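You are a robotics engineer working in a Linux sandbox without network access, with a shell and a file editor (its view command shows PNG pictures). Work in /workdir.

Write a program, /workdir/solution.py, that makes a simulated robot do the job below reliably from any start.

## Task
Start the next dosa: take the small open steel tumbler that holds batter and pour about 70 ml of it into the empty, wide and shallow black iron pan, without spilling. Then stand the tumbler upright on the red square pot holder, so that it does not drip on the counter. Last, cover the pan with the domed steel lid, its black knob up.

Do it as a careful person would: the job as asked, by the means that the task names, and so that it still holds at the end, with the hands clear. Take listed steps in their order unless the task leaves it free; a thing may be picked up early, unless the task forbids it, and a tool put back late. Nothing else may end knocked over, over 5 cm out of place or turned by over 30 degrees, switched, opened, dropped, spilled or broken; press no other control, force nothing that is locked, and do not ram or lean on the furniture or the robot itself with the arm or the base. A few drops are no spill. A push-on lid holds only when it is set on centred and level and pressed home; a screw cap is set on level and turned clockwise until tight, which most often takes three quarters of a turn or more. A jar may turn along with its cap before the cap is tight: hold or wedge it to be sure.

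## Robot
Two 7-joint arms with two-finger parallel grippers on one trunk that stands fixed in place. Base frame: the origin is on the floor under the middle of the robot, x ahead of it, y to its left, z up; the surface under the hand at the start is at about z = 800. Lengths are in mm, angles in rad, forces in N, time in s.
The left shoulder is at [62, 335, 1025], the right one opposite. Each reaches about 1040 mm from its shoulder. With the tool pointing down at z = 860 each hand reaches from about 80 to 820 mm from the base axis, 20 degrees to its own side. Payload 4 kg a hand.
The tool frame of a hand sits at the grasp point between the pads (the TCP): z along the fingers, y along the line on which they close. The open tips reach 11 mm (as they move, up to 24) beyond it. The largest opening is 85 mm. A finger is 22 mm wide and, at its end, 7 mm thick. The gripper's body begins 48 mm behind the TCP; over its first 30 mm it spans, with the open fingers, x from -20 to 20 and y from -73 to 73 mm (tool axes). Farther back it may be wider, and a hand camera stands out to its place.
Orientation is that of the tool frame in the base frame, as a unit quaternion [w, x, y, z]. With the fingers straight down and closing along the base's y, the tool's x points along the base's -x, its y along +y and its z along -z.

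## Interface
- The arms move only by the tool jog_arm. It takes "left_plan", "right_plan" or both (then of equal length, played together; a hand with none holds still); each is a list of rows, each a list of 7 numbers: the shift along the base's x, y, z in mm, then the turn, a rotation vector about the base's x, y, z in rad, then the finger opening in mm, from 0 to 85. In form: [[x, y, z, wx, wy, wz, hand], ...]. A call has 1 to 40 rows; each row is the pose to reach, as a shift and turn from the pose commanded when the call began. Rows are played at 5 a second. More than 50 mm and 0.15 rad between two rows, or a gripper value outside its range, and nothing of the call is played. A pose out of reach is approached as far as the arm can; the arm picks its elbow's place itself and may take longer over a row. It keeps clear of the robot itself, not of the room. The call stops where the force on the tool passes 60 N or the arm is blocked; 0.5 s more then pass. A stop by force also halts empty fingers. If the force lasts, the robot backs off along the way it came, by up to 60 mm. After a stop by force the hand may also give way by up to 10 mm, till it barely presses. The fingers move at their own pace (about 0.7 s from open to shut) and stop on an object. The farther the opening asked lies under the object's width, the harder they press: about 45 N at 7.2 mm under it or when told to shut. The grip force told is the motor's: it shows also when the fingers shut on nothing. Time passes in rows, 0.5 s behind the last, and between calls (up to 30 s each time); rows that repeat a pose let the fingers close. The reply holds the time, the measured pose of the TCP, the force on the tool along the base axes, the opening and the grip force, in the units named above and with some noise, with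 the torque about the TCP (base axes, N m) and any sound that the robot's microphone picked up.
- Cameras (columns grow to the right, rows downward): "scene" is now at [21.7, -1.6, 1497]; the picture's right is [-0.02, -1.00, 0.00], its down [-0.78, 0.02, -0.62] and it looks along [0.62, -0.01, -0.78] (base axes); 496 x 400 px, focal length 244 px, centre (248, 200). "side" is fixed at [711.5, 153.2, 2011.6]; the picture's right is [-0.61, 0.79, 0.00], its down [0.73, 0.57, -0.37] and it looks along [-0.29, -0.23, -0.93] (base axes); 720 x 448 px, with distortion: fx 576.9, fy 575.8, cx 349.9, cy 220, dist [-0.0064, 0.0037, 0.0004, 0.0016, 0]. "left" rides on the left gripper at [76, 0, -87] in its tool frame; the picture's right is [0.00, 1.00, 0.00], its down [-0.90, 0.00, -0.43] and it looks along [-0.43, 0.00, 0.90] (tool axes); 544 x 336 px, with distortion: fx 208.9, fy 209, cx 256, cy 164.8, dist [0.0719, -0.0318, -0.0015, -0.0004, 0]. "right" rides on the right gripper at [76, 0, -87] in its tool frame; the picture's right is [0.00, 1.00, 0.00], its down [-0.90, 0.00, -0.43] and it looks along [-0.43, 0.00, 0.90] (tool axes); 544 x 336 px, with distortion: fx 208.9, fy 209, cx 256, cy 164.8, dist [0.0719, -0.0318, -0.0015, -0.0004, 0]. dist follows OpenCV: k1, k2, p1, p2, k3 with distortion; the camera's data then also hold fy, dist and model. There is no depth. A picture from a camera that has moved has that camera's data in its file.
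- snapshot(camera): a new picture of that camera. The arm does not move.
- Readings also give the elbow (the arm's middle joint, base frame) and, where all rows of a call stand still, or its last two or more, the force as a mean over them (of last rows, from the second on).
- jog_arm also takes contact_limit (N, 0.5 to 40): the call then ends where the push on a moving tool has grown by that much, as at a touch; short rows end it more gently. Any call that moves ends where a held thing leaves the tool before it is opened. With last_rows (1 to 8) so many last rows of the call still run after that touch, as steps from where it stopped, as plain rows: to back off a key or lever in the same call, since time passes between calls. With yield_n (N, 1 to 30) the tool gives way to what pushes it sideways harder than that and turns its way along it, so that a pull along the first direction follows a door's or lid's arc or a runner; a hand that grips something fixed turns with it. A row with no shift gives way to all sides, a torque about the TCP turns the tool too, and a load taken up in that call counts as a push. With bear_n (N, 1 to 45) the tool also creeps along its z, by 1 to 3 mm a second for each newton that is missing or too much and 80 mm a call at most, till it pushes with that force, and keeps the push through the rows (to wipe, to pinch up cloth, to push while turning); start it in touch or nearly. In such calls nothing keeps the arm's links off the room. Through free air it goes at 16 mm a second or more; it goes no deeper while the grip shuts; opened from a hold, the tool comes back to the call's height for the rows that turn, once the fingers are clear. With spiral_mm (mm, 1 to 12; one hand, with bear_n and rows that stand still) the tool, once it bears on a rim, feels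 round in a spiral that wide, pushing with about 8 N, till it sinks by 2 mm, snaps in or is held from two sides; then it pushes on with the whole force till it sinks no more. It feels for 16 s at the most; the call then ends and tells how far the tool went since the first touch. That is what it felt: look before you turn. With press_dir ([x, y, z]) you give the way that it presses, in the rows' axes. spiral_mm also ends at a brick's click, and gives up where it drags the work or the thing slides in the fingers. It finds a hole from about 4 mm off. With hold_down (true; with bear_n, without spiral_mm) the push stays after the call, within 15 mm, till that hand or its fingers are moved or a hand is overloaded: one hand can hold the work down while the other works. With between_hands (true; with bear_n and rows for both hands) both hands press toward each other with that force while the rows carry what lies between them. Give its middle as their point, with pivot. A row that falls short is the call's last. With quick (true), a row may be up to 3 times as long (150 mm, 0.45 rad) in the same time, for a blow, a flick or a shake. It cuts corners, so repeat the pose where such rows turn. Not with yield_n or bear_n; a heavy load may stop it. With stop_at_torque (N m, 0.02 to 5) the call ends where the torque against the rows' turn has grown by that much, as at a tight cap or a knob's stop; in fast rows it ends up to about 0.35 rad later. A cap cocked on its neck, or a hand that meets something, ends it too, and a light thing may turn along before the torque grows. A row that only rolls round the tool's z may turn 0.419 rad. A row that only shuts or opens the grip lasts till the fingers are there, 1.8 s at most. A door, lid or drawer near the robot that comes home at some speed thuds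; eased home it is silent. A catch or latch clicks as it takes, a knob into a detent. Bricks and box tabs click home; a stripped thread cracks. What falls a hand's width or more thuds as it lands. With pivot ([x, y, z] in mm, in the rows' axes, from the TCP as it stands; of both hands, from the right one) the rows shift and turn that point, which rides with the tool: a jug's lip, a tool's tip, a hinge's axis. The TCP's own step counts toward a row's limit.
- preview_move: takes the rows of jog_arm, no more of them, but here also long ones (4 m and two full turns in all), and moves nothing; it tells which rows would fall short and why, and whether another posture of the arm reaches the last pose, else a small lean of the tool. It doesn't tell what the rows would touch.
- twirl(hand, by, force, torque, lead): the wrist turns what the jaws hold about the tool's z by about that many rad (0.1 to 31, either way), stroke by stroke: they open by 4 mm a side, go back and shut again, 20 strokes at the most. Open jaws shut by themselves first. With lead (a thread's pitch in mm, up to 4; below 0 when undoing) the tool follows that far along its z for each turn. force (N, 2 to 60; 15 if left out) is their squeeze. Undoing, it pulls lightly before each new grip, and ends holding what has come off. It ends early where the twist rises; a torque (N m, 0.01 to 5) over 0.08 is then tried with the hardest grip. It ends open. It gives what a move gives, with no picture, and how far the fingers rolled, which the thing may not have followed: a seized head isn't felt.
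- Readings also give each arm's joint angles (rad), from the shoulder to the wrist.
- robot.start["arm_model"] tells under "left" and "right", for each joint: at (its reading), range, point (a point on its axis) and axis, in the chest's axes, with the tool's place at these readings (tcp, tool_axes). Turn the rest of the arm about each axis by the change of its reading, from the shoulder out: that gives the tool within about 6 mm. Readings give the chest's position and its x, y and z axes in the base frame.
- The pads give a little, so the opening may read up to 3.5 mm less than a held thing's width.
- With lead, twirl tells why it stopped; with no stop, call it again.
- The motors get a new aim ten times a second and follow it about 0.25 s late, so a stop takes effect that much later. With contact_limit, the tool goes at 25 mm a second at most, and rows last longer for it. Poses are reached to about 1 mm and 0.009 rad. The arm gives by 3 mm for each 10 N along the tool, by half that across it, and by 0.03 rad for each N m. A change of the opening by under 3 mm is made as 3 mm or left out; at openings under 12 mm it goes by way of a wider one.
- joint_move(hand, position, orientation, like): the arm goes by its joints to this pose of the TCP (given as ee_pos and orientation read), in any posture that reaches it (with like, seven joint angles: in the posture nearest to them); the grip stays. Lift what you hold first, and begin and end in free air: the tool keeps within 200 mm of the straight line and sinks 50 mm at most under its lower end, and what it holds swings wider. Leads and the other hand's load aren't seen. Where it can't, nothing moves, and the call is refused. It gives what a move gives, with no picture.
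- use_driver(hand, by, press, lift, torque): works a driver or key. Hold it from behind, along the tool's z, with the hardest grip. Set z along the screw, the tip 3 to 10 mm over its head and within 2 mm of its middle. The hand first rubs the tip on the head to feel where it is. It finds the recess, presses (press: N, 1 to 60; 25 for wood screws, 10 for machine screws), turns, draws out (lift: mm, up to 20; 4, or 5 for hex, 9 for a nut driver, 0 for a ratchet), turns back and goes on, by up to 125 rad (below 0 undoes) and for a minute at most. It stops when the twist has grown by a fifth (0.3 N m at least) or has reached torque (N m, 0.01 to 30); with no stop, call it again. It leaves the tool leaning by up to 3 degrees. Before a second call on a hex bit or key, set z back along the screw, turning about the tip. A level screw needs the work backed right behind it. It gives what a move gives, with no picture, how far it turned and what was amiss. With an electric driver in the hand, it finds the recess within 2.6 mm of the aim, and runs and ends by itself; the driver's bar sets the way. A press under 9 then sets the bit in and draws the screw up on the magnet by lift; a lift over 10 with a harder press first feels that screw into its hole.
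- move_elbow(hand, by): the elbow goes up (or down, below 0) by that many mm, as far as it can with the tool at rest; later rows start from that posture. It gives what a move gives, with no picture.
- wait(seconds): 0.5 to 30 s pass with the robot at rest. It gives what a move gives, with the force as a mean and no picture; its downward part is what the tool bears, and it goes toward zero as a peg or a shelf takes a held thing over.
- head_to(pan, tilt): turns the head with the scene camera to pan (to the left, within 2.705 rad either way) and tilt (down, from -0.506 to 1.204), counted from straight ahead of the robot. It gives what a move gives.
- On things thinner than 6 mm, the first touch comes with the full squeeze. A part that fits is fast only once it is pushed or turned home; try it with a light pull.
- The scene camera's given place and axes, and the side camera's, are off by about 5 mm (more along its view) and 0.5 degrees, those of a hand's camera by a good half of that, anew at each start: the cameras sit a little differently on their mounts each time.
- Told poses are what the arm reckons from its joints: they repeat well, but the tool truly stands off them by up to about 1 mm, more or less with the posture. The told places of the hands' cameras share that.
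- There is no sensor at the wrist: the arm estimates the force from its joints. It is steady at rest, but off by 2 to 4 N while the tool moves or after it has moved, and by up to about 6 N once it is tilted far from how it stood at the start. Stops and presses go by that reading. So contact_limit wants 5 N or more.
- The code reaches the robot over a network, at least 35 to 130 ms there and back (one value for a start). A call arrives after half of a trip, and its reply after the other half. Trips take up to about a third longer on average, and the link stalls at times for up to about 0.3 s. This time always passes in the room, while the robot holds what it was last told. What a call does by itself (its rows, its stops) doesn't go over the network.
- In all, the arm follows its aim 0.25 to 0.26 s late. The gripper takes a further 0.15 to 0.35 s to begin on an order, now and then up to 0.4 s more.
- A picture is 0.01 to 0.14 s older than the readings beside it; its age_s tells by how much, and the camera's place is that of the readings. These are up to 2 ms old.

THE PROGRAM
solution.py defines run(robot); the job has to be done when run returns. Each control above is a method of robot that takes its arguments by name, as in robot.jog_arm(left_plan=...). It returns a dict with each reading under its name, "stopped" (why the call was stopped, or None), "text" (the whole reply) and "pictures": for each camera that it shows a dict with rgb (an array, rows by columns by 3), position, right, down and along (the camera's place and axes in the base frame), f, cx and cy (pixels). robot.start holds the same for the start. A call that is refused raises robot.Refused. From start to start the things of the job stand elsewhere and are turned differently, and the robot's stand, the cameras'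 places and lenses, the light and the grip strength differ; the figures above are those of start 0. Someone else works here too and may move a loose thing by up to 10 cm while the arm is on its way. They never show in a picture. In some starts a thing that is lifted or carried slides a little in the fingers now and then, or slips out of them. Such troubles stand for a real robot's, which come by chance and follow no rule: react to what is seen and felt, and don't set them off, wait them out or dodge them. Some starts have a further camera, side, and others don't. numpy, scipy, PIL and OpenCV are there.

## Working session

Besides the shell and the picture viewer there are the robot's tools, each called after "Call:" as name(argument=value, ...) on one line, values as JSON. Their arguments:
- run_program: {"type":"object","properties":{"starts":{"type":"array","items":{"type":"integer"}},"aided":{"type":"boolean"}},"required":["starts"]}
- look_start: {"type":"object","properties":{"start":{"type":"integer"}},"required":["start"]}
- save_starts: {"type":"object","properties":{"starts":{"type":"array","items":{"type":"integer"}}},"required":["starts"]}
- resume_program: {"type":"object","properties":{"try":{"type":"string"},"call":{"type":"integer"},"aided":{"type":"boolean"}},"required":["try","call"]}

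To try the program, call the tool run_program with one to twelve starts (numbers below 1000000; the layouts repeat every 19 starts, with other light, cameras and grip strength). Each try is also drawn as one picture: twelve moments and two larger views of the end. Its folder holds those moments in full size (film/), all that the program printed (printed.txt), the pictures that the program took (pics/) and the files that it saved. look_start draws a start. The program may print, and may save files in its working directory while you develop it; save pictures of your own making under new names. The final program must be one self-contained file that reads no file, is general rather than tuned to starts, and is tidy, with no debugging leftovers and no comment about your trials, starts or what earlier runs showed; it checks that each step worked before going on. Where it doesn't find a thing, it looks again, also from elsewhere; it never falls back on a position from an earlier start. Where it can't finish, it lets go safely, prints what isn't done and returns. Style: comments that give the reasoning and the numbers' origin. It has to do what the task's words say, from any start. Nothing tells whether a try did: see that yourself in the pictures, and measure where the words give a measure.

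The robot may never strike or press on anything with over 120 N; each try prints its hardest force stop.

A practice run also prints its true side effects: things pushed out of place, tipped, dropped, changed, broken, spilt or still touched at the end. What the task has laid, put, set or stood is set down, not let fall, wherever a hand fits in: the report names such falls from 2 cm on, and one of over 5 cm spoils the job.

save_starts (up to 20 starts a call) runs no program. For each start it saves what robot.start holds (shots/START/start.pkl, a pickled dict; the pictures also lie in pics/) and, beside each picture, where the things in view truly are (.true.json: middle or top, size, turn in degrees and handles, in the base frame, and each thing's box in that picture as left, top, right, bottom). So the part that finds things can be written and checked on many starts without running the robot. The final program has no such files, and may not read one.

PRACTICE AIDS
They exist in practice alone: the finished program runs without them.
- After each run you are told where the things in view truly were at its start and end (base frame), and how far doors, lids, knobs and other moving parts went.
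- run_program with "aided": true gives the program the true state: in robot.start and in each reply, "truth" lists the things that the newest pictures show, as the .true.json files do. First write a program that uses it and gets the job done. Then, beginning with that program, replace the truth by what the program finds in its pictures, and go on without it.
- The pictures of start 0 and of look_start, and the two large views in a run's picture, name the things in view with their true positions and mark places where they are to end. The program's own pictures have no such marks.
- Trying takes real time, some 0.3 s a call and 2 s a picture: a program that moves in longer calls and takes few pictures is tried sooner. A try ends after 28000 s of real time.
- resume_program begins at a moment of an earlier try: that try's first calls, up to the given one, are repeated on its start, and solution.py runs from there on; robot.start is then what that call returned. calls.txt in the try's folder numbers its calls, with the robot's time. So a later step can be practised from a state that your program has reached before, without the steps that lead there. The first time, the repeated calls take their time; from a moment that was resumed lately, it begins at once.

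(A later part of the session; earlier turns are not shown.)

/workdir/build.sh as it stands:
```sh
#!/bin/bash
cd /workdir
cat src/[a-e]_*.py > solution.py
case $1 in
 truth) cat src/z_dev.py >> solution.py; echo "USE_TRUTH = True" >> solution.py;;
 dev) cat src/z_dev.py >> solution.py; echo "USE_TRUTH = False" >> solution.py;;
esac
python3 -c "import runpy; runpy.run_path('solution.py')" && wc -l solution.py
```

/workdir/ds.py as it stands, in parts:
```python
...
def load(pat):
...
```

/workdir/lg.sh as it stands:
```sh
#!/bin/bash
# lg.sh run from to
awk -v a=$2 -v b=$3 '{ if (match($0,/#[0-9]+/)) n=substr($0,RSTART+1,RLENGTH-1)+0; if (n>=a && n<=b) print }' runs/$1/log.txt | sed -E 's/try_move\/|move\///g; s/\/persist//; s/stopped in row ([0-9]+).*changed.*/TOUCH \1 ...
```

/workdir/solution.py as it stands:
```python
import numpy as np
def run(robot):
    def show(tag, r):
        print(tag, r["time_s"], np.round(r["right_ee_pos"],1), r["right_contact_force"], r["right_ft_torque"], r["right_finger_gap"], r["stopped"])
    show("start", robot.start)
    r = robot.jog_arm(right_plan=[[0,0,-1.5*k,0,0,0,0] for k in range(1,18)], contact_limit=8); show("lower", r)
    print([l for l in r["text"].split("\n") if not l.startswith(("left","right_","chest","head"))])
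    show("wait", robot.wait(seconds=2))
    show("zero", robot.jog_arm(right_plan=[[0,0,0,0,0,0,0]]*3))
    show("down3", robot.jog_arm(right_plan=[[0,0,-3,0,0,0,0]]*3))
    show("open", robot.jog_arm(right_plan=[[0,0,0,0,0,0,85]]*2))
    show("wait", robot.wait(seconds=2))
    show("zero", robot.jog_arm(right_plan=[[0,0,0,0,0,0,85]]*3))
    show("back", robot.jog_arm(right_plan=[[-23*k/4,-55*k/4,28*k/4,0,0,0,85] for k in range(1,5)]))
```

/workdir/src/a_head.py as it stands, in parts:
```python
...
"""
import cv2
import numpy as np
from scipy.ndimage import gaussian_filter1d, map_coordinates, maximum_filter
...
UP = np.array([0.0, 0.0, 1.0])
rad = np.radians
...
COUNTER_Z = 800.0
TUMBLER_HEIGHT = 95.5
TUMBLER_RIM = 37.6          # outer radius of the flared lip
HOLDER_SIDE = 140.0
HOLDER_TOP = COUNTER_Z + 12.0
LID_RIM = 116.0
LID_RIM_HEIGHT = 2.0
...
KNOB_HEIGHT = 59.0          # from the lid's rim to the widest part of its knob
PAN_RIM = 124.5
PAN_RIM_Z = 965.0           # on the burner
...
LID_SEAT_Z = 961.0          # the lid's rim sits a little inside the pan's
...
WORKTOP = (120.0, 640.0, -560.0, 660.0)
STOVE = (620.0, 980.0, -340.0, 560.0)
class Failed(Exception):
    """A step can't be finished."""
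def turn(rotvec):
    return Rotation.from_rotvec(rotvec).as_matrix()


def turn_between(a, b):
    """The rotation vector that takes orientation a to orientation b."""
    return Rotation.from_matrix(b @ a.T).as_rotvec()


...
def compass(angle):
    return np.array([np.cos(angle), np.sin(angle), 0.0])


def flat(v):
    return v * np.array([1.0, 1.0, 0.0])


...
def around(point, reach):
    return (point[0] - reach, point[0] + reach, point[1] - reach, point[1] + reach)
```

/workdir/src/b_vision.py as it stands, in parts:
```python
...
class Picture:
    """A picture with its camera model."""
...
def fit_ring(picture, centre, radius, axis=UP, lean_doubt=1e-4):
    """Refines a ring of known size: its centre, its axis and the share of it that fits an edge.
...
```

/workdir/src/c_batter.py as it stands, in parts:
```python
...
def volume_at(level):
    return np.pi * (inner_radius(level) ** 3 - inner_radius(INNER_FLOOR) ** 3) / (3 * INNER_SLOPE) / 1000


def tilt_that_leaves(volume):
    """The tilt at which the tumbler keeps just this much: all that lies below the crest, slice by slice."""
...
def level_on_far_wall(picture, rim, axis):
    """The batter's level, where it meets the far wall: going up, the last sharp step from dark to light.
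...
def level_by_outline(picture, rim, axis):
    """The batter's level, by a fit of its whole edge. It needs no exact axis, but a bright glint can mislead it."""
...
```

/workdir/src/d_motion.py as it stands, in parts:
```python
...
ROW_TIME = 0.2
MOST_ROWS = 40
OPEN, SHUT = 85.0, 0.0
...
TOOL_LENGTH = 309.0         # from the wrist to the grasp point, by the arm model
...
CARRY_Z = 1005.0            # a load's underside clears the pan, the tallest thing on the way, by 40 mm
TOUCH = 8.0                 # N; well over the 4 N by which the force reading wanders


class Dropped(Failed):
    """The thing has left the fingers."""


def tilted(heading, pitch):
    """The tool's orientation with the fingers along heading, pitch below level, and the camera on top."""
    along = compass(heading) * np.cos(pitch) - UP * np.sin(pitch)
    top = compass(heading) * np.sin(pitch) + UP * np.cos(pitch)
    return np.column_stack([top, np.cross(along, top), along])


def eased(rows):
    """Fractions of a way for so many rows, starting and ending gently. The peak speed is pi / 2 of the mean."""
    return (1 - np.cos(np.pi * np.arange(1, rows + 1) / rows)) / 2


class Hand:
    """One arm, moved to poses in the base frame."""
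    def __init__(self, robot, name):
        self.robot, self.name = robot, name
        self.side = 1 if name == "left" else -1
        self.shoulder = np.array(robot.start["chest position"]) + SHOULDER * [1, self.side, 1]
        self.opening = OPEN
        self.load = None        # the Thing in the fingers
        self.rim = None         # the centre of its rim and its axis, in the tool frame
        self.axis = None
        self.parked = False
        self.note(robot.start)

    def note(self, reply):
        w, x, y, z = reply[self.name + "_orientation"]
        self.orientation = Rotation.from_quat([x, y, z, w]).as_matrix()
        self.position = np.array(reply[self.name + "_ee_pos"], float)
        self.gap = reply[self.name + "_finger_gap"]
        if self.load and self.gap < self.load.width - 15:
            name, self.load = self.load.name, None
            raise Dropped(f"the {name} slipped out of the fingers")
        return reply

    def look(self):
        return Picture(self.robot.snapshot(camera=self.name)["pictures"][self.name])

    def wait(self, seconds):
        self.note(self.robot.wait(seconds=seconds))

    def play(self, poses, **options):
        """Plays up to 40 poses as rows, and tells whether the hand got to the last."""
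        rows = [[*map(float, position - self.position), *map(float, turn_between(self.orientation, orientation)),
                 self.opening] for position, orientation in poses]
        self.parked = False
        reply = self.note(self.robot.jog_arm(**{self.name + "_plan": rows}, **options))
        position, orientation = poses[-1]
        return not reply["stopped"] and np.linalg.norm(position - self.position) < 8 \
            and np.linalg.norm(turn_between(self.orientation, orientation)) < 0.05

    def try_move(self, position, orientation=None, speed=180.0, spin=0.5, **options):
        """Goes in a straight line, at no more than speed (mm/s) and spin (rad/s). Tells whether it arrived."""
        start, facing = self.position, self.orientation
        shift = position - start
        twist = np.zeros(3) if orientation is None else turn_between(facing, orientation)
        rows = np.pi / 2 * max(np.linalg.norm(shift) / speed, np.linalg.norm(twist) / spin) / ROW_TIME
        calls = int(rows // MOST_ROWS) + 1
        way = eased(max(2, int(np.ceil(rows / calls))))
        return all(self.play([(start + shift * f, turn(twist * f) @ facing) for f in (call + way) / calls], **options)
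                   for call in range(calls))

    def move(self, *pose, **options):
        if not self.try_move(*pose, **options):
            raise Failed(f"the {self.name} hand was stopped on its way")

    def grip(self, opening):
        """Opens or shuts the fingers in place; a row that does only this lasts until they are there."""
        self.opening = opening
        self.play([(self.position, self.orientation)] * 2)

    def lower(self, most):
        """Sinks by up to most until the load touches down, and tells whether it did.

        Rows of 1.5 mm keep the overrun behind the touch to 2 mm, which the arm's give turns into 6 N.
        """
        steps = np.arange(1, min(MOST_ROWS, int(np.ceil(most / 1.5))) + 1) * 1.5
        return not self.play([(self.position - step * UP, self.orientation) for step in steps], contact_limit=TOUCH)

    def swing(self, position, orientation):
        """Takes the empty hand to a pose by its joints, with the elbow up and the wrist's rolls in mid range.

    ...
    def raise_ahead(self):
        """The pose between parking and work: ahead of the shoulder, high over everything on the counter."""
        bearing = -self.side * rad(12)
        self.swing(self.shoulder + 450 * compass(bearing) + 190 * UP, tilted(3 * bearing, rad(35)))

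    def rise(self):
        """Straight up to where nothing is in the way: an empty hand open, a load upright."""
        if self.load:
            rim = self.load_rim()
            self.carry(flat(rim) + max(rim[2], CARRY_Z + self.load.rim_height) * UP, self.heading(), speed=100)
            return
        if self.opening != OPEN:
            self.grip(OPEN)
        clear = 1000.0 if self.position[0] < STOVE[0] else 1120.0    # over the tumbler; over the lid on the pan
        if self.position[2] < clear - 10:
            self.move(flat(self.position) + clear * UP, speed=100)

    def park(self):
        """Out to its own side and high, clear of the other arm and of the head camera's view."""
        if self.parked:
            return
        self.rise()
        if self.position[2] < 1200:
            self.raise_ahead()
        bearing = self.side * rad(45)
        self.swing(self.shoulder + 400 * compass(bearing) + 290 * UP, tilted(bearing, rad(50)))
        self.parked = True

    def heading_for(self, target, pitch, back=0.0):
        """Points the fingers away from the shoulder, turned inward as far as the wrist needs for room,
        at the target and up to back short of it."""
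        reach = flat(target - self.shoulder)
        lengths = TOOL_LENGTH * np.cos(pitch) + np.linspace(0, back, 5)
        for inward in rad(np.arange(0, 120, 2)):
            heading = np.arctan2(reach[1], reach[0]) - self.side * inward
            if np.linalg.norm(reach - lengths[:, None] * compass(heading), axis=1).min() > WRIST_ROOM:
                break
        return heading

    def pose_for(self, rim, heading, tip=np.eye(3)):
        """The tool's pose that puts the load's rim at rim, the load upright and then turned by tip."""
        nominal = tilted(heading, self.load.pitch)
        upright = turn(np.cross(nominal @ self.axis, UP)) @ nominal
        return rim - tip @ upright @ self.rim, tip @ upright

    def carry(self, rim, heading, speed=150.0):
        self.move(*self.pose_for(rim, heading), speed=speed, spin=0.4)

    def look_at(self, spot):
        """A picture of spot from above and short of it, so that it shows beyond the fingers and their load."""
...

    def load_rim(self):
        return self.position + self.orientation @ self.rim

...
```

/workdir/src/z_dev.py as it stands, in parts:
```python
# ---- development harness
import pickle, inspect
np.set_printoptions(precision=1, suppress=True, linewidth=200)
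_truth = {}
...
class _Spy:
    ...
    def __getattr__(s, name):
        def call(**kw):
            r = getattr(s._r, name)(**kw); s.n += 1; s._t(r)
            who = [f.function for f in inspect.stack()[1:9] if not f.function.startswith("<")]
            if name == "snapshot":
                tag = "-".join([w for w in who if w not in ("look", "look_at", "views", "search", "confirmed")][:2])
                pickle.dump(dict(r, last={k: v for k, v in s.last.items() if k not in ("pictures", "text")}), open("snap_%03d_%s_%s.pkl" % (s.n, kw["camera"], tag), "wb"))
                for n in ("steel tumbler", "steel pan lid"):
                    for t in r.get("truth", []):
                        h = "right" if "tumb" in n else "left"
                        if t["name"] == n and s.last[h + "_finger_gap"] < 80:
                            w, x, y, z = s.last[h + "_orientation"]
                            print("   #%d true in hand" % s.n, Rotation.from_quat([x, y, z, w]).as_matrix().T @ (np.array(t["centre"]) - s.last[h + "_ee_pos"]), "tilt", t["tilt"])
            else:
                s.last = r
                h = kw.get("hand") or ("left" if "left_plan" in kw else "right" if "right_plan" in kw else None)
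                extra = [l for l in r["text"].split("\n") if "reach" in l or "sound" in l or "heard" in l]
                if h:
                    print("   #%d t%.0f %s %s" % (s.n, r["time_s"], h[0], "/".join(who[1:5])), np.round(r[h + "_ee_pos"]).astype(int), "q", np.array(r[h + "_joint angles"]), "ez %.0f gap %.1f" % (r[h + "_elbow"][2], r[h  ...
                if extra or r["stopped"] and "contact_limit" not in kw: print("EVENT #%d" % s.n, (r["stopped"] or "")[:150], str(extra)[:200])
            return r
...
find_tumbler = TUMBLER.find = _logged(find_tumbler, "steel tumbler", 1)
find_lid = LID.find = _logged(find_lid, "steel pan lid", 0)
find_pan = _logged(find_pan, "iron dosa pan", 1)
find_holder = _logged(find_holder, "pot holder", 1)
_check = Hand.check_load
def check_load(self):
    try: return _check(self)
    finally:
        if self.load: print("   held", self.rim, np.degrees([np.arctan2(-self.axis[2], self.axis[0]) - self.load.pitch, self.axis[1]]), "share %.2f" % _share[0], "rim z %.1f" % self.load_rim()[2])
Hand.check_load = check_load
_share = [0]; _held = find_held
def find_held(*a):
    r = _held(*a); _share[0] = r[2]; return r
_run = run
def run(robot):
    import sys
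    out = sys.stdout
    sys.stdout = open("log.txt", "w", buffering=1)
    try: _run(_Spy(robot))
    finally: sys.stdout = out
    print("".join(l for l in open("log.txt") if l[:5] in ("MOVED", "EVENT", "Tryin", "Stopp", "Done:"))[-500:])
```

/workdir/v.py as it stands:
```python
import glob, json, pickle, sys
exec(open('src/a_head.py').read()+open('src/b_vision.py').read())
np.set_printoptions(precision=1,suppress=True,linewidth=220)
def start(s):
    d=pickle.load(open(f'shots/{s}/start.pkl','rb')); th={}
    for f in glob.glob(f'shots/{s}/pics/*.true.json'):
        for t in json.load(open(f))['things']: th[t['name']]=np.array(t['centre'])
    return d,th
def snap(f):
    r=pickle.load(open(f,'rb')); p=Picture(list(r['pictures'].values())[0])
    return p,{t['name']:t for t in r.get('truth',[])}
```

```bash
cd /workdir && python3 - <<'E'
s=open('src/d_motion.py').read()
s=s.replace('''TOUCH = 8.0                 # N; well over the 4 N by which the force reading wanders


class Dropped(Failed):
    """The thing has left the fingers."""
''','''CLEAR_Z = 1110.0            # an empty hand clears everything, the lid on the pan included
TOUCH = 6.0                 # N; over the 4 N by which the force reading wanders
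''')
s=s.replace('''        self.parked = False
        self.note(robot.start)
''','''        self.place = "start"    # or "park" or "work"
        self.note(robot.start)
''')
s=s.replace('''        self.gap = reply[self.name + "_finger_gap"]
        if self.load and self.gap < self.load.width - 15:
            name, self.load = self.load.name, None
            raise Dropped(f"the {name} slipped out of the fingers")
        return reply
''','''        self.gap, self.time, self.stopped = reply[self.name + "_finger_gap"], reply["time_s"], reply.get("stopped")
        if self.load and self.gap < self.load.width - 15:
            name, self.load = self.load.name, None
            raise Failed(f"the {name} slipped out of the fingers")

    def is_at(self, position, orientation):
        return not self.stopped and np.linalg.norm(position - self.position) < 8 \\
            and np.linalg.norm(turn_between(self.orientation, orientation)) < 0.05
''')
a=s.index('    def play(self'); b=s.index('    def heading_for')
s=s[:a]+'''    def play(self, poses, **options):
        """Plays up to 40 poses as rows."""
        rows = [[*map(float, position - self.position), *map(float, turn_between(self.orientation, orientation)),
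                 self.opening] for position, orientation in poses]
        self.note(self.robot.jog_arm(**{self.name + "_plan": rows}, **options))

    def follow(self, poses):
        self.play(poses)
        if not self.is_at(*poses[-1]):
            raise Failed(f"the {self.name} hand was stopped on its way")

    def move(self, position, orientation=None, speed=180.0, spin=0.4):
        """Goes in a straight line, at no more than speed (mm/s) and spin (rad/s)."""
        start, facing = self.position, self.orientation
        shift = position - start
        twist = np.zeros(3) if orientation is None else turn_between(facing, orientation)
        rows = np.pi / 2 * max(np.linalg.norm(shift) / speed, np.linalg.norm(twist) / spin) / ROW_TIME
        calls = int(rows // MOST_ROWS) + 1
        way = eased(max(2, int(np.ceil(rows / calls))))
        for call in range(calls):
            self.follow([(start + shift * f, turn(twist * f) @ facing) for f in (call + way) / calls])

    def grip(self, opening):
        """Opens or shuts the fingers in place; a row that does only this lasts until they are there."""
        self.opening = opening
        self.play([(self.position, self.orientation)] * 2)

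    def lower(self, depth):
        """Sinks by up to depth until the load touches down, and tells whether it did.

        Short rows keep the overrun behind the touch to a few newtons.
        """
        goal = self.position[2] - depth
        steps = np.linspace(0, depth, int(np.clip(depth / 1.5, 2, MOST_ROWS)) + 1)[1:]
        self.play([(self.position - step * UP, self.orientation) for step in steps], contact_limit=TOUCH)
        if self.stopped:
            return True
        # The arm gives so much that a touch may show only as a lag behind its aim. Rows count from
        # that aim, so the lag is taken back, or the hand would sink by it on letting go.
        lag = self.position[2] - goal
        self.play([(self.position + lag * UP, self.orientation)] * 2)
        return lag > 2.5

    def release(self):
        """Lets the load go and backs out the way the hand came in."""
        way, self.load = self.load.way_in, None
        self.grip(OPEN)
        grasp_point, heading = self.position, self.heading()
        for short, above in way[-2::-1]:
            self.move(grasp_point - short * compass(heading) + above * UP, speed=80)

    def swing(self, position, orientation):
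        """Takes the empty hand to a pose by its joints, with the elbow up and the wrist's rolls in mid range.

        From that posture the arm can carry and pour without running into a joint's end.
        """
        wrist = position - TOOL_LENGTH * orientation[:, 2] - self.shoulder
        bearing = np.arctan2(wrist[1], wrist[0])
        like = [float(-self.side * bearing), 0.4, 0.0, 2.0, 0.5, -0.7, 0.0]
        x, y, z, w = Rotation.from_matrix(orientation).as_quat().tolist()
        self.note(self.robot.joint_move(hand=self.name, position=position.tolist(), orientation=[w, x, y, z], like=like))
        if not self.is_at(position, orientation):
            raise Failed(f"the {self.name} arm was stopped on its way")

    def go_to(self, place):
        """Parks the empty hand out to its own side, clear of the other arm and the head's view, or brings it to work.

        Between the two it passes ahead of its shoulder, high over everything on the counter.
        """
        if place == self.place:
            return
        self.rise()
        if "work" in (place, self.place):
            bearing = -self.side * rad(12)
            self.swing(self.shoulder + 450 * compass(bearing) + 190 * UP, tilted(3 * bearing, rad(35)))
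        if place == "park":
            bearing = self.side * rad(45)
            self.swing(self.shoulder + 400 * compass(bearing) + 290 * UP, tilted(bearing, rad(50)))
        self.place = place

    def rise(self):
        """Straight up to where nothing is in the way: an empty hand open, a load upright."""
        if self.load:
            rim = self.load_rim()
            if rim[2] < CARRY_Z + self.load.rim_height - 10:
                self.carry(flat(rim) + (CARRY_Z + self.load.rim_height) * UP, self.heading(), speed=100)
            return
        if self.opening != OPEN:
            self.grip(OPEN)
        if self.position[2] < CLEAR_Z - 10:
            self.move(flat(self.position) + CLEAR_Z * UP)

'''+s[b:]
s=s.replace('''self.move(*self.pose_for(rim, heading), speed=speed, spin=0.4)''','''self.move(*self.pose_for(rim, heading), speed=speed)''')
s=s.replace('''        if self.parked:
            self.raise_ahead()
        if self.load:
            stand = flat(spot) - 290''','''        self.go_to("work")
        if self.load:
            stand = flat(spot) - 305''')
a=s.index('    def check_load'); b=s.index('    def load_rim')
s=s[:a]+'''    def check_load(self):
        """Measures how the load sits in the fingers now, as it may have slid. Gives the picture."""
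        picture = self.look()
        axis, pads = self.orientation @ self.axis, self.orientation[:, 1]
        rim, seen_axis, share = find_held(picture, self.load_rim(), axis, self.load.radius,
                                          self.position, pads, self.load.most_pivot)
        if share < self.load.in_view:
            raise Failed(f"the {self.load.name} doesn't sit right in the fingers")
        self.rim = self.orientation.T @ (rim - self.position)
        pivot = np.cross(axis, seen_axis) @ pads
        if abs(pivot) > rad(1.5):       # less is the fit's own scatter
            self.axis = turn([0, pivot, 0]) @ self.axis
        return picture

'''+s[b:]
open('src/d_motion.py','w').write(s)
E
cat > src/e_job.py <<'E'


# ---------------------------------------------------------------------------------- the job

AMOUNT = 70.0
FIRST_POUR = 60.0           # a degree of tilt is 4 ml, so this can't overshoot; the rest is topped up
CLOSE_ENOUGH = 3.0          # about what the level can be read to
LIP_BEARING = rad(60)       # from the fingers' heading to the point of the lip that pours: clear of the left finger
HEAD_VIEWS = ((0, 0.9), (0.4, 0.8), (-0.4, 0.8), (0, 0.6))
TRIES = 6


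@dataclass
class Thing:
    """What a hand needs to know to take a round thing from the side."""
    name: str
    find: Callable
    radius: float
    rim_height: float
    grip: tuple             # the grasp point, as (short of the axis, above the rim)
    pitch: float
    width: float            # the fingers' opening on it
    in_view: float          # the least share of its rim that shows while it is held
    most_pivot: float       # how far it may turn between the pads
    way_in: list            # where to stop and look on the way to it, as (short of it, above it)

    def grasp_point(self, rim, heading, stand_off):
        short, above = np.add(self.grip, stand_off)
        return rim - short * compass(heading) + above * UP


# Gripped 26 under the rim with the fingers 25 degrees down, the rim clears the palm by 7 mm, the hand camera
# sees the batter, and the wrist passes over the lid. The last stretch runs along the fingers, under the lip.
TUMBLER = Thing("tumbler", find_tumbler, TUMBLER_RIM, TUMBLER_HEIGHT, grip=(4, -26), pitch=rad(25), width=65,
                in_view=0.55, most_pivot=rad(30), way_in=[(120, 130), (60, 58), (60, 28), (0, 0)])
# The pan is out of reach for a hand that points down. At 30 degrees the finger tips end 4 mm over the dome,
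# and the pads reach well under the knob's head. The lid hangs from its knob, so it stays level.
LID = Thing("lid", find_lid, LID_RIM, LID_RIM_HEIGHT, grip=(8, KNOB_HEIGHT + 3), pitch=rad(30), width=33,
            in_view=0.3, most_pivot=0.0, way_in=[(110, 140), (48, 48), (0, 0)])


class Spout:
    """Tips the held tumbler about its lip, over the middle of the pan."""

    def __init__(self, hand, pan):
        self.hand, self.pan = hand, flat(pan)
        self.heading = hand.heading_for(pan, TUMBLER.pitch)
        self.outward = compass(self.heading + LIP_BEARING)
        self.tilt = 0.0
        position, orientation = self.pose(0.0)
        hand.move(position + 25 * UP, orientation, speed=150)
        hand.move(position, orientation, speed=80)

    def pose(self, tilt):
        """The lip stays as low as it can, so that nothing splashes, while the foot keeps 14 mm over the pan's rim."""
        tip = turn(np.cross(UP, self.outward) * tilt)
        foot = (tip @ (-10 * self.outward - TUMBLER_HEIGHT * UP))[2]
        lip = self.pan - 8 * self.outward + (PAN_RIM_Z + 14 + max(-foot, 30)) * UP
        return self.hand.pose_for(lip - tip @ self.outward * TUMBLER_RIM, self.heading, tip)

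    def tip(self, tilt, rate):
        start, self.tilt = self.tilt, tilt
        rows = min(MOST_ROWS, int(np.pi / 2 * abs(tilt - start) / rate / ROW_TIME) + 2)
        self.hand.follow([self.pose(start + (tilt - start) * f) for f in eased(rows)])

    def steady(self):
        """Makes up for any slide in the fingers, which would change the tilt. Gives the picture taken for it."""
        picture = self.hand.check_load()
        seen = picture, self.hand.load_rim(), self.hand.orientation @ self.hand.axis
        self.hand.move(*self.pose(self.tilt))
        return seen

    def pour(self, brink, tilt):
        """Goes briskly to just short of the brink, slowly on to tilt, and holds that until the batter stops running."""
        try:
            self.tip(brink - rad(6), rad(25))
            self.steady()
            self.tip(tilt - rad(2), rad(4))
            self.tilt = tilt
            until = self.hand.time + 7
            while self.hand.time < until:
                self.steady()
        finally:
            if self.hand.load:
                self.tip(0.0, rad(25))


class Job:
    def __init__(self, robot):
        self.robot = robot
        self.left, self.right = Hand(robot, "left"), Hand(robot, "right")
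        self.at_first = None        # the batter in the tumbler before any was poured
        self.expected = None        # and what should be in it now
        self.taken_from = None      # the load's rim and the hand's heading where it was taken
        self.sight_error = 0.0      # how much too high the hand camera saw the load while it still stood there
        self.pan = None
        self.lid_aim = np.zeros(3)  # makes up for what the lid missed the pan's middle by

    # ------------------------------------------------------------------ finding

    def head_view(self):
        return Picture(self.robot.snapshot(camera="scene")["pictures"]["scene"])

    def head_views(self):
        for pan, tilt in HEAD_VIEWS:
            self.robot.head_to(pan=pan, tilt=tilt)
            yield self.head_view()

    @staticmethod
    def hand_views(hand, box):
        for y in np.linspace(box[2], box[3], 5)[1:4]:
            yield hand.look_at(np.array([np.mean(box[:2]), y, COUNTER_Z]))

    @staticmethod
    def search(name, find, *views):
        """Looks from one place after another until find gives an answer."""
        for picture in chain(*views):
            found = find(picture)
            if found is not None:
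                return found
        raise Failed(f"the {name} is nowhere to be seen")

    def search_worktop(self, hand, name, find):
        return self.search(name, find, self.head_views(), self.hand_views(hand, WORKTOP))

    def locate_pan(self, hand):
        """The head sees the black pan poorly, so only what the hand camera confirms from straight before it counts."""
        def confirm(guess):
            return None if guess is None else find_pan(hand.look_at(guess), around(guess, 130))

        self.pan = confirm(self.pan)
        if self.pan is None:
            self.pan = self.search("pan", lambda picture: confirm(find_pan(picture, STOVE)),
                                   self.hand_views(hand, STOVE), self.head_views())
        return self.pan

    def locate(self, hand, thing, places):
        """Clears the head's view and finds a thing that stands in one of places: its rim and what it stands on."""
        def find(picture):
            for box, stand in places:
                rim = thing.find(picture, box, stand)
                if rim is not None:
                    return rim, stand

        self.left.go_to("park")
        self.right.go_to("park")
        return self.search_worktop(hand, thing.name, find)

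    # ------------------------------------------------------------------ taking and setting down

    def close_in(self, hand, thing, rim, stand):
        """Goes to the grasp point and looks at each stop, beginning anew whenever the thing has been moved."""
        hand.go_to("work")
        stop = 0
        for _ in range(TRIES * len(thing.way_in)):
            rim = flat(rim) + (stand + thing.rim_height) * UP
            if stop == 0:
                hand.rise()
                heading = hand.heading_for(rim, thing.pitch, back=thing.way_in[0][0])
                hand.swing(thing.grasp_point(rim, heading, thing.way_in[0]), tilted(heading, thing.pitch))
            else:
                hand.move(thing.grasp_point(rim, heading, thing.way_in[stop]), tilted(heading, thing.pitch), speed=60)
            seen = thing.find(hand.look(), around(rim, 130), stand)
            if seen is None:
                raise Failed(f"the {thing.name} is out of the hand's sight")
            # The head's aim is good to 25 mm. Closer in, the open fingers have 5 mm to spare.
            stop = stop + 1 if np.linalg.norm(flat(seen - rim)) < (5 if stop else 25) else 0
            rim = flat(seen) + rim[2] * UP
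            if stop == len(thing.way_in):
                return rim, heading
        raise Failed(f"the {thing.name} doesn't stay in its place")

    def grasp(self, hand, thing, rim, stand):
        """Shuts the fingers on a thing, and gives a picture of it between them."""
        self.taken_from = rim, _ = self.close_in(hand, thing, rim, stand)
        hand.grip(SHUT)
        picture = hand.look()
        seen = thing.find(picture, around(rim, 30), stand)
        if seen is None or abs(hand.gap - thing.width) > 6:
            raise Failed(f"the fingers missed the {thing.name}")
        hand.load = thing
        hand.rim, hand.axis = hand.orientation.T @ (seen - hand.position), hand.orientation.T @ UP
        self.sight_error = seen[2] - rim[2]
        return picture

    def set_down(self, hand, rim, heading):
        """From a little above, lowers the load until it rests with its rim at rim, and lets it go."""
        rim = rim + self.sight_error * UP
        hand.check_load()
        hand.carry(rim + 12 * UP, heading, speed=60)
        # A stop above the place is a quirk of the force reading, or else it comes again.
        for allowance in (5, 9, 13):
            if not hand.lower(hand.load_rim()[2] - rim[2] + 8):
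                raise Failed(f"nothing bears the {hand.load.name} where it should stand")
            hand.check_load()
            if hand.load_rim()[2] < rim[2] + allowance:
                return hand.release()
        raise Failed(f"something is in the way under the {hand.load.name}")

    # ------------------------------------------------------------------ the steps

    def take_tumbler(self):
        hand = self.right
        if not hand.load:
            # From afar a tumbler on the pot holder can't be told from one on the counter, but from close by it can.
            rim, stand = self.locate(hand, TUMBLER, [(WORKTOP, COUNTER_Z)])
            holder = find_holder(self.head_view(), around(rim, 60))
            if holder is not None and np.linalg.norm(flat(rim - holder)) < HOLDER_SIDE / 2:
                stand = HOLDER_TOP
            picture = self.grasp(hand, TUMBLER, rim, stand)
            self.expected = volume_at(level_on_far_wall(picture, hand.load_rim(), UP))
            hand.rise()
        hand.check_load()

    def batter_left(self, spout):
        """The middle one of three estimates, any one of which may be misled."""
        self.right.wait(3)          # for the batter to settle
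        seen = spout.steady()
        return np.median([self.expected, volume_at(level_on_far_wall(*seen)), volume_at(level_by_outline(*seen))])

    def pour(self):
        self.take_tumbler()
        spout = Spout(self.right, self.locate_pan(self.right))
        left = self.batter_left(spout)
        self.at_first = self.at_first or left
        extra = 0.0                 # how much more tilt this batter takes than the model says
        for _ in range(TRIES):
            poured = self.at_first - left
            if poured > AMOUNT - CLOSE_ENOUGH:
                print(f"Poured about {poured:.0f} ml.")
                return
            self.expected = max(0.0, self.at_first - (FIRST_POUR if poured < FIRST_POUR - 10 else AMOUNT))
            spout.pour(tilt_that_leaves(left), tilt_that_leaves(self.expected) + extra)
            left = self.batter_left(spout)
            extra += np.clip(tilt_that_leaves(self.expected) - tilt_that_leaves(left), -rad(2), rad(2))
        raise Failed(f"only {self.at_first - left:.0f} ml came out")

    def stand_tumbler(self):
        hand = self.right
        self.take_tumbler()
        holder = self.search_worktop(hand, "pot holder", lambda picture: find_holder(picture, WORKTOP))
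        heading = hand.heading_for(holder, TUMBLER.pitch, back=TUMBLER.way_in[0][0])
        for foot in (CARRY_Z, HOLDER_TOP + 45):
            hand.carry(flat(holder) + (foot + TUMBLER_HEIGHT) * UP, heading)
            seen = find_holder(self.head_view(), WORKTOP)
            if seen is not None and np.linalg.norm(seen - holder) > 20:
                raise Failed("the pot holder has been moved")
        self.set_down(hand, holder + TUMBLER_HEIGHT * UP, heading)
        if not self.tumbler_stands(hand.look(), holder):
            raise Failed("the tumbler doesn't stand well on the pot holder")

    @staticmethod
    def tumbler_stands(picture, holder):
        """Within 40 mm of the holder's middle, the whole foot is on it. Only an upright tumbler is found at all."""
        rim = find_tumbler(picture, around(holder, 60), HOLDER_TOP)
        seen = find_holder(picture, around(holder, 100))
        return rim is not None and np.linalg.norm(flat(rim - (holder if seen is None else seen))) < 40

    def cover_pan(self):
        hand = self.left
        if not hand.load:
            places = [(WORKTOP, COUNTER_Z), (around(self.pan, 100), LID_SEAT_Z)]
            self.grasp(hand, LID, *self.locate(hand, LID, places))
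            hand.rise()
        hand.check_load()
        pan = flat(self.locate_pan(hand))
        heading = hand.heading_for(pan, LID.pitch)
        hand.carry(pan + self.lid_aim + (CARRY_Z + 20) * UP, heading)
        self.set_down(hand, pan + self.lid_aim + (LID_SEAT_Z + LID_RIM_HEIGHT) * UP, heading)
        picture = hand.look()
        lid = find_lid(picture, around(pan, 60), LID_SEAT_Z)
        if lid is None:
            raise Failed("the lid isn't to be seen on the pan")
        # Both rims in one picture share the camera's error. Off centre, the lid dips into the pan by 0.8 degrees a mm.
        rim, _, share = fit_ring(picture, lid + (PAN_RIM_Z - LID_SEAT_Z - LID_RIM_HEIGHT) * UP, PAN_RIM)
        miss = flat(lid - (rim if share > 0.5 else pan))
        if np.linalg.norm(miss) > 8:
            self.lid_aim -= miss
            raise Failed("the lid lies askew on the pan")

    def clear_hands(self):
        """With both arms out of the way, makes sure that the tumbler still stands where it was put."""
        self.left.go_to("park")
        self.right.go_to("park")
        for picture in self.head_views():
            holder = find_holder(picture, WORKTOP)
            if holder is not None and self.tumbler_stands(picture, holder):
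                return
        self.persist(self.stand_tumbler)
        self.right.go_to("park")

    # ------------------------------------------------------------------ mishaps

    def persist(self, step):
        """Each step begins from whatever is in the hands and to be seen, so it can simply be done again."""
        for tries_left in reversed(range(TRIES)):
            try:
                self.left.rise()
                self.right.rise()
                return step()
            except (Failed, self.robot.Refused) as why:
                if not tries_left:
                    raise
                print(f"Trying again, since {why}.")

    def let_go(self):
        """Puts what is still held back where it was taken, by touch alone, and gets the hands clear."""
        for hand in (self.left, self.right):
            try:
                hand.rise()
                if hand.load:
                    rim, heading = self.taken_from
                    for height in (hand.load_rim()[2], rim[2] + 30):
                        hand.carry(flat(rim) + height * UP, heading)
                    hand.lower(45)
                    hand.release()
                hand.go_to("park")
            except (Failed, self.robot.Refused) as why:
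                print(f"The {hand.name} hand stays where it is, since {why}.")


def run(robot):
    job = Job(robot)
    steps = [(job.pour, "pouring 70 ml into the pan"), (job.stand_tumbler, "standing the tumbler on the pot holder"),
             (job.cover_pan, "covering the pan"), (job.clear_hands, "the last check")]
    for done, (step, _) in enumerate(steps):
        try:
            job.persist(step)
        except (Failed, robot.Refused) as why:
            print(f"Stopped, since {why}. Not done: {'; '.join(name for _, name in steps[done:])}.")
            job.let_go()
            return
    print("Done: the batter is poured, the tumbler stands on the pot holder and the pan is covered.")
E
python3 - <<'E'
s=open('/workdir/src/a_head.py').read()
s=s.replace('''import cv2
import numpy''','''from dataclasses import dataclass
from itertools import chain
from typing import Callable

import cv2
import numpy''')
s=s.replace('HOLDER_TOP = COUNTER_Z + 12.0','HOLDER_TOP = COUNTER_Z + 11.0     # a little pressed in by the tumbler')
open('/workdir/src/a_head.py','w').write(s)
s=open('/workdir/src/z_dev.py').read()
s=s.replace('"look", "look_at", "views", "search", "confirmed"','"look", "look_at", "head_view", "head_views", "hand_views", "search", "search_worktop", "confirm"')
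s=s.replace('_run = run','''for _n in ("level_on_far_wall", "level_by_outline"):
    def _w(f, n):
        def g(*a):
            r = f(*a); print("   %s %.1f ml" % (n, volume_at(r))); return r
        return g
    globals()[_n] = _w(globals()[_n], _n)
_pour = Spout.pour
def _p(s, b, t): print("   pour", np.degrees([b, t])); return _pour(s, b, t)
Spout.pour = _p
_lower = Hand.lower
def _l(s, d):
    z = s.position[2]; r = _lower(s, d); print("   lower %.1f went %.1f" % (d, z - s.position[2]), r); return r
Hand.lower = _l
_run = run''')
s=s.replace('"Stopp", "Done:"','"Stopp", "Done:", "Poure", "The l", "The r"')
open('/workdir/src/z_dev.py','w').write(s)
E
./build.sh dev; python3 - <<'E'
from v import *
for d in sorted(glob.glob('runs/008_*')):
    fs=sorted(glob.glob(d+'/snap*'))
    k=[i for i,f in enumerate(fs) if 'right_stand_tumbler-p' in f]
    if not k: continue
    out=[]
    for f in fs[k[0]-3:k[0]+1]:
        p,t=snap(f); h=t.get('pot holder'); r=find_holder(p,WORKTOP)
        out.append(f.split('snap_')[1][:9]+str(None if r is None or h is None else (r-h['centre'])[:2]))
    print(d,out)
E
```

```text
988 solution.py
runs/008_start3 ['074_scene[-17.9  -6.1]', '076_rightNone', '079_rightNone', '084_right[ -7.4 -11.7]']
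runs/008_start4 ['050_scene[-1.2 18.4]', '052_rightNone', '055_rightNone', '060_right[-16.3   1.4]']
runs/008_start5 ['081_rightNone', '084_rightNone', '086_rightNone', '091_right[-13.3  -0.3]']
runs/008_start6 ['050_scene[ 0.5 -4. ]', '052_rightNone', '055_rightNone', '060_right[  1. -20.]']
runs/008_start7 ['050_scene[2.5 4.5]', '052_rightNone', '055_rightNone', '060_right[-14.  -1.]']
runs/008_start8 ['049_scene[7.3 0.7]', '051_rightNone', '054_rightNone', '059_right[5.7 8.2]']
```

```bash
cd /workdir && python3 - <<'E'
s=open('src/e_job.py').read()
s=s.replace('''        self.tilt = 0.0
        position, orientation = self.pose(0.0)
        hand.move(position + 25 * UP, orientation, speed=150)
        hand.move(position, orientation, speed=80)
''','''        self.tilt = 0.0

    def approach(self):
        position, orientation = self.pose(0.0)
        self.hand.move(position + 25 * UP, orientation, speed=150)
        self.hand.move(position, orientation, speed=80)
''')
s=s.replace('''        left = self.batter_left(spout)
        self.at_first''','''        spout.approach()
        left = self.batter_left(spout)
        self.at_first''')
s=s.replace('''            # From afar a tumbler on the pot holder can't be told from one on the counter, but from close by it can.
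''','')
s=s.replace('''            holder = find_holder(self.head_view(), around(rim, 60))
''','''            # The head can't see heights to the holder's thickness, but it can see whether the tumbler is within it.
            holder = find_holder(self.head_view(), around(rim, 100))
''')
a=s.index('    def clear_hands'); b=s.index('    # ------------------------------------------------------------------ mishaps')
s=s[:a]+'''    def tumbler_still_stands(self):
        self.left.go_to("park")
        self.right.go_to("park")
        holders = ((picture, find_holder(picture, WORKTOP)) for picture in self.head_views())
        return any(holder is not None and self.tumbler_stands(picture, holder) for picture, holder in holders)

    def clear_hands(self):
        """Parks both arms. The tumbler was left alone for a while, so it is looked at once more."""
        if self.right.load or not self.tumbler_still_stands():
            self.stand_tumbler()
            self.right.go_to("park")

'''+s[b:]
open('src/e_job.py','w').write(s)
s=open('src/d_motion.py').read()
s=s.replace('''            if rim[2] < CARRY_Z + self.load.rim_height - 10:
                self.carry(flat(rim) + (CARRY_Z + self.load.rim_height) * UP, self.heading(), speed=100)
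''','''            self.carry(flat(rim) + max(rim[2], CARRY_Z + self.load.rim_height) * UP, self.heading(), speed=100)
''')
open('src/d_motion.py','w').write(s)
s=open('src/z_dev.py').read()
s=s.replace('_run = run','''_fit = fit_ring
def fit_ring(picture, centre, radius, *a):
    r = _fit(picture, centre, radius, *a)
    if inspect.stack()[1].function == "cover_pan": print("   lid miss", centre - r[0], "share %.2f" % r[2], "true", [np.subtract(_truth[n]["centre"], _truth["iron dosa pan"]["centre"]) for n in _truth if n == "steel pan lid"], [_truth[n]["tilt"] for n in _truth if n == "steel pan lid"])
    return r
_run = run''').replace('inspect.stack()[1].function','sys._getframe(1).f_code.co_name').replace('import pickle, inspect','import pickle, inspect, sys')
open('src/z_dev.py','w').write(s)
E
./build.sh dev; python3 -m pyflakes solution.py 2>/dev/null | head
```

```text
996 solution.py
```

Call:
run_program(starts=[9,10,11], aided=true)

```text
start 9: the program ran to its end; ended at 224 s after 140 calls; force stops 1, the hardest at 86 N; side effects: tumbler is still touched; tawa lid is still touched; picture: runs/010_start9/film.png
truly, at the start (base frame, mm): steel tumbler middle [346.0, -61.0, 848.0], turned 20.0 degrees; iron dosa pan middle [829.0, -79.0, 954.0], turned -101.0 degrees; pot holder middle [352.0, 203.0, 806.0], turned 175.0 degrees; steel pan lid middle [356.0, -272.0, 832.0], turned -175.0 degrees; middle burner knob middle [638.0, 157.0, 881.0], turned to 0.0 degrees (shut 0.0, open 170.0); tongs middle [565.0, -375.0, 815.0], turned -87.0 degrees; right burner knob middle [638.0, -74.0, 881.0], turned to 0.0 degrees (shut 0.0, open 170.0); dinner plate middle [699.0, 128.0, 922.0], turned -90.0 degrees; ragi dosa middle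 [701.0, 131.0, 916.0], its own corners [[670.0, 221.0, 917.0], [607.0, 120.0, 911.0], [711.0, 37.0, 914.0], [795.0, 132.0, 916.0]], 100% lying open; oil spoon middle [615.0, -300.0, 807.0], turned 82.0 degrees
truly, at the end (base frame, mm): steel tumbler middle [361.0, -189.0, 956.0], turned 22.0 degrees; iron dosa pan middle [829.0, -79.0, 954.0], turned -101.0 degrees; pot holder middle [352.0, 203.0, 806.0], turned 175.0 degrees; steel pan lid middle [356.0, -279.0, 832.0], turned -173.0 degrees; tongs middle [565.0, -375.0, 815.0], turned -87.0 degrees; oil spoon middle [615.0, -300.0, 807.0], turned 82.0 degrees; right burner knob middle [638.0, -74.0, 881.0], turned to 0.0 degrees (shut 0.0, open 170.0); wooden spatula middle [737.0, -294.0, 869.0], turned -178.0 degrees; steel oil bowl middle [738.0, -266.0, 831.0], turned -90.0 degrees; middle burner knob middle [638.0, 157.0, 881.0], turned to 0.0 degrees (shut 0.0, open 170.0); lid middle [772.0, -363.0, 940.0], turned -72.0 degrees
truly, parts that move: middle burner knob turns from 0 (shut) to 170 (open) degrees: 0 at the start, 0 to 0 on the way, 0 at the end; right burner knob turns from 0 (shut) to 170 (open) degrees: 0 at the start, 0 to 0 on the way, 0 at the end; left pot cupboard door turns from 0 (shut) to 108 (open) degrees: 0 at the start, 0 to 0 on the way, 0 at the end; left burner knob turns from 0 (shut) to 170 (open) degrees: 0 at the start, 0 to 0 on the way, 0 at the end
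 the commanded pose is now the measured one []
Stopped, since the right hand was stopped on its way. Not done: standing the tumbler on the pot holder; covering the pan; the last check.
MOVED #140 steel pan lid [354.0, -274.0, 832.0] [356.0, -279.0, 832.0]
EVENT #140 stopped in row 10 (right hand): the force on the tool passed its limit at 86 N (the readings are from after the stop); the commanded pose is now the m []
The right hand stays where it is, since the right hand was stopped on its way.

start 10: the program ran to its end; ended at 221 s after 115 calls; force stops 0; side effects: none; picture: runs/010_start10/film.png
truly, at the start (base frame, mm): steel tumbler middle [236.0, 47.0, 848.0], turned -164.0 degrees; iron dosa pan middle [779.0, -79.0, 954.0], turned -101.0 degrees; pot holder middle [316.0, 372.0, 806.0], turned -5.0 degrees; steel pan lid middle [336.0, -154.0, 832.0], turned -82.0 degrees; right burner knob middle [588.0, -75.0, 881.0], turned to 0.0 degrees (shut 0.0, open 170.0); dinner plate middle [650.0, 128.0, 922.0], turned -90.0 degrees; ragi dosa middle [651.0, 131.0, 916.0], its own corners [[620.0, 221.0, 917.0], [557.0, 120.0, 911.0], [661.0, 37.0, 914.0], [745.0, 132.0, 916.0]], 100% lying open; left burner knob middle [588.0, 383.0, 881.0], turned to 0.0 degrees (shut 0.0, open 170.0)
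truly, at the end (base frame, mm): steel tumbler middle [319.0, 371.0, 859.0], turned 148.0 degrees; iron dosa pan middle [779.0, -79.0, 954.0], turned -101.0 degrees; pot holder middle [316.0, 372.0, 806.0], turned -5.0 degrees; steel pan lid middle [780.0, -80.0, 993.0], turned -19.0 degrees; lid middle [690.0, -495.0, 1079.0], turned 180.0 degrees
truly, parts that move: right burner knob turns from 0 (shut) to 170 (open) degrees: 0 at the start, 0 to 0 on the way, 0 at the end; left burner knob turns from 0 (shut) to 170 (open) degrees: 0 at the start, 0 to 0 on the way, 0 at the end; middle burner knob turns from 0 (shut) to 170 (open) degrees: 0 at the start, 0 to 0 on the way, 0 at the end; left pot cupboard door turns from 0 (shut) to 108 (open) degrees: 0 at the start, 0 to 0 on the way, 0 at the end
Poured about 72 ml.
Done: the batter is poured, the tumbler stands on the pot holder and the pan is covered.

start 11: the program ran to its end; ended at 234 s after 115 calls; force stops 0; side effects: none; picture: runs/010_start11/film.png
truly, at the start (base frame, mm): steel tumbler middle [299.0, 33.0, 848.0], turned -141.0 degrees; iron dosa pan middle [779.0, -79.0, 954.0], turned -101.0 degrees; pot holder middle [432.0, 445.0, 806.0], turned 150.0 degrees; steel pan lid middle [342.0, -221.0, 832.0], turned -92.0 degrees; dinner plate middle [649.0, 128.0, 922.0], turned -90.0 degrees; ragi dosa middle [651.0, 131.0, 916.0], its own corners [[620.0, 221.0, 917.0], [557.0, 120.0, 911.0], [661.0, 37.0, 914.0], [745.0, 132.0, 916.0]], 100% lying open; left burner knob middle [588.0, 383.0, 881.0], turned to 0.0 degrees (shut 0.0, open 170.0); right burner knob middle [588.0, -74.0, 881.0], turned to 0.0 degrees (shut 0.0, open 170.0)
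truly, at the end (base frame, mm): steel tumbler middle [447.0, 460.0, 858.0], turned -178.0 degrees; iron dosa pan middle [779.0, -79.0, 954.0], turned -101.0 degrees; pot holder middle [432.0, 445.0, 806.0], turned 150.0 degrees; steel pan lid middle [779.0, -80.0, 993.0], turned -33.0 degrees; lid middle [690.0, -495.0, 1079.0], turned 180.0 degrees
truly, parts that move: left burner knob turns from 0 (shut) to 170 (open) degrees: 0 at the start, 0 to 0 on the way, 0 at the end; right burner knob turns from 0 (shut) to 170 (open) degrees: 0 at the start, 0 to 0 on the way, 0 at the end; middle burner knob turns from 0 (shut) to 170 (open) degrees: 0 at the start, 0 to 0 on the way, 0 at the end; left pot cupboard door turns from 0 (shut) to 108 (open) degrees: 0 at the start, 0 to 0 on the way, 0 at the end; right pot cupboard door turns from 0 (shut) to 108 (open) degrees: 0 at the start, 0 to 0 on the way, 0 at the end
MOVED #15 steel tumbler [299.0, 33.0, 848.0] [295.0, 33.0, 848.0]
Poured about 72 ml.
Done: the batter is poured, the tumbler stands on the pot holder and the pan is covered.
```

```bash
cd /workdir && cat runs/010_start9/log.txt | grep -n "Trying\|EVENT" | cut -c1-220; ./lg.sh 010_start9 0 62 | cut -c1-130
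```

```text
142:Trying again, since nothing bears the tumbler where it should stand.
157:EVENT #109 stopped in row 8 (right hand): the arm was blocked (forearm on something outside); the commanded pose is now the measured one []
158:Trying again, since the right hand was stopped on its way.
168:EVENT #116 stopped in row 8 (right hand): the arm was blocked (forearm on something outside); the commanded pose is now the measured one []
169:Trying again, since the right hand was stopped on its way.
179:EVENT #123 stopped in row 8 (right hand): the arm was blocked (forearm on something outside); the commanded pose is now the measured one []
180:Trying again, since the right hand was stopped on its way.
190:EVENT #130 stopped in row 8 (right hand): the arm was blocked (forearm on something outside); the commanded pose is now the measured one []
191:Trying again, since the right hand was stopped on its way.
201:EVENT #137 stopped in row 8 (right hand): the arm was blocked (forearm on something outside); the commanded pose is now the measured one []
207:EVENT #140 stopped in row 10 (right hand): the force on the tool passed its limit at 86 N (the readings are from after the stop); the commanded pose is now the m []
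#1 t8 l go_to/locate/take_tumbler/pour [ 345  617 1315]  gap 85.2  
#2 t16 r go_to/locate/take_tumbler/pour [ 345 -618 1315]  gap 85.2  
find steel tumbler [-7.6  3.6  0.3]
find pot holder None
#6 t24 r go_to/close_in/grasp/take_tumbler [ 502 -242 1215]  gap 85.2  
#7 t31 r close_in/grasp/take_tumbler/pour [ 358 -180 1000]  gap 85.2  
find steel tumbler [-1.3 -1.3 -5.4]
#9 t34 r follow/close_in/grasp [ 355 -125  927]  gap 85.2  
find steel tumbler [-1.2 -1.6 -4.8]
#11 t36 r follow/close_in/grasp [ 355 -126  898]  gap 85.2  
find steel tumbler [-1.2 -1.8 -4.5]
#13 t39 r follow/close_in/grasp [345 -67 869]  gap 85.2  
find steel tumbler [-0.8 -1.6 -4.5]
#15 t42 r grip/grasp/take_tumbler/pour [346 -67 870]  gap 64.7  
#16 true in hand [-17.   -0.8  14.6] tilt 0
find steel tumbler [-0.9 -1.2 -4.6]
level_on_far_wall 104.3 ml
#17 t46 r follow/carry/rise [ 345  -67 1079]  gap 65.7  
#18 true in hand [-27.9  -0.5  12.2] tilt 11
held [13.8 -2.   0.8] [-10.7  -0. ] share 0.87 rim z 1091.6
#19 t50 r follow/carry/look_at [ 508 -206 1117]  gap 65.3  
#20 true in hand [-24.   -1.   12.8] tilt 1
find iron dosa pan [ 1.8  1.2 -6.4]
#21 t53 r follow/carry/look_at [ 540 -179 1117]  gap 65.3  
#22 true in hand [-22.8  -1.3  12.8] tilt 1
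find iron dosa pan [ 3.1  1.  -7.3]
#23 t57 r follow/approach/pour [ 820 -125 1086]  gap 64.4  
#24 t59 r follow/approach/pour [ 820 -127 1062]  gap 64.4  
#26 true in hand [-20.8  -0.7  12.3] tilt 0
held [22.  -1.7  1.5] [-10.7  -0. ] share 0.98 rim z 1082.2
#27 t64 r follow/steady/batter_left [ 817 -127 1054]  gap 64.4  
level_on_far_wall 104.3 ml
level_by_outline 107.8 ml
pour [58.  72.5]
#28 t68 r follow/tip/pour/_p [ 817 -126 1050]  gap 64.4  
#29 true in hand [-20.2  -1.5  13. ] tilt 52
held [21.1 -0.7  1.6] [-10.7  -0. ] share 0.97 rim z 1059.4
#30 t69 r follow/steady/pour [ 816 -125 1050]  gap 64.4  
#31 t77 r follow/tip/pour/_p [ 819 -117 1041]  gap 64.4  
#32 true in hand [-19.3  -1.2  13.1] tilt 71
held [21.  -0.7  1.4] [-10.7  -0. ] share 0.91 rim z 1043.9
#33 t78 r follow/steady/pour [ 819 -116 1043]  gap 64.4  
#34 true in hand [-19.7  -1.1  12.6] tilt 73
held [20.8 -0.8  1.6] [-10.7  -0. ] share 0.90 rim z 1045.2
#35 t80 r follow/steady/pour [ 818 -116 1043]  gap 64.4  
#36 true in hand [-19.7  -1.7  12.7] tilt 72
held [21.1 -0.9  1.8] [-10.7  -0. ] share 0.91 rim z 1044.7
#37 t81 r follow/steady/pour [ 819 -115 1043]  gap 64.4  
#38 true in hand [-19.5  -1.4  13.4] tilt 73
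held [20.6 -0.9  1.9] [-10.7  -0. ] share 0.91 rim z 1044.3
#39 t83 r follow/steady/pour [ 819 -116 1043]  gap 64.4  
#40 true in hand [-19.4  -1.4  12.7] tilt 72
held [20.9 -0.8  1.4] [-10.7  -0. ] share 0.93 rim z 1045.7
#41 t84 r follow/steady/pour [ 819 -115 1042]  gap 64.4  
#42 true in hand [-19.7  -1.1  12.8] tilt 73
held [21.  -0.8  1.3] [-10.7  -0. ] share 0.92 rim z 1044.4
#43 t85 r follow/steady/pour [ 819 -116 1042]  gap 64.4  
#44 t91 r follow/tip/pour/_p [ 817 -126 1055]  gap 64.4  
#46 true in hand [-20.7  -0.5  12.5] tilt 0
held [22.1 -1.7  1.6] [-10.7  -0. ] share 0.93 rim z 1076.2
#47 t96 r follow/steady/batter_left [ 818 -127 1053]  gap 64.4  
level_on_far_wall 42.1 ml
level_by_outline 48.2 ml
pour [72.5 75.3]
#48 t100 r follow/tip/pour/_p [ 817 -120 1039]  gap 64.4  
#49 true in hand [-17.4  -1.8  12.8] tilt 65
held [23.  -0.   1.5] [-10.7  -0. ] share 0.95 rim z 1044.6
#50 t102 r follow/steady/pour [ 818 -121 1038]  gap 64.4  
#51 t106 r follow/tip/pour/_p [ 818 -117 1042]  gap 64.4  
#52 true in hand [-17.   -1.7  13.3] tilt 72
held [22.6 -0.4  1.8] [-10.7  -0. ] share 0.93 rim z 1044.7
#53 t107 r follow/steady/pour [ 818 -116 1044]  gap 64.4  
#54 true in hand [-16.9  -2.2  13.2] tilt 74
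held [22.8 -0.7  1.6] [-10.7  -0. ] share 0.93 rim z 1045.7
#55 t108 r follow/steady/pour [ 818 -116 1044]  gap 64.4  
#56 true in hand [-16.8  -1.9  13.1] tilt 74
held [22.5 -0.5  1.9] [-10.7  -0. ] share 0.88 rim z 1044.9
#57 t110 r follow/steady/pour [ 818 -115 1044]  gap 64.4  
#58 true in hand [-16.8  -1.7  12.6] tilt 74
held [23.1 -0.7  1. ] [-10.7  -0. ] share 0.89 rim z 1045.9
#59 t111 r follow/steady/pour [ 818 -117 1043]  gap 64.4  
#60 true in hand [-16.9  -1.5  12.6] tilt 74
held [22.9 -0.5  1.5] [-10.7  -0. ] share 0.93 rim z 1044.7
#61 t112 r follow/steady/pour [ 819 -116 1044]  gap 64.4  
#62 true in hand [-16.7  -2.   12.5] tilt 74
held [23.2 -0.6  1.3] [-10.7  -0. ] share 0.93 rim z 1046.1
```

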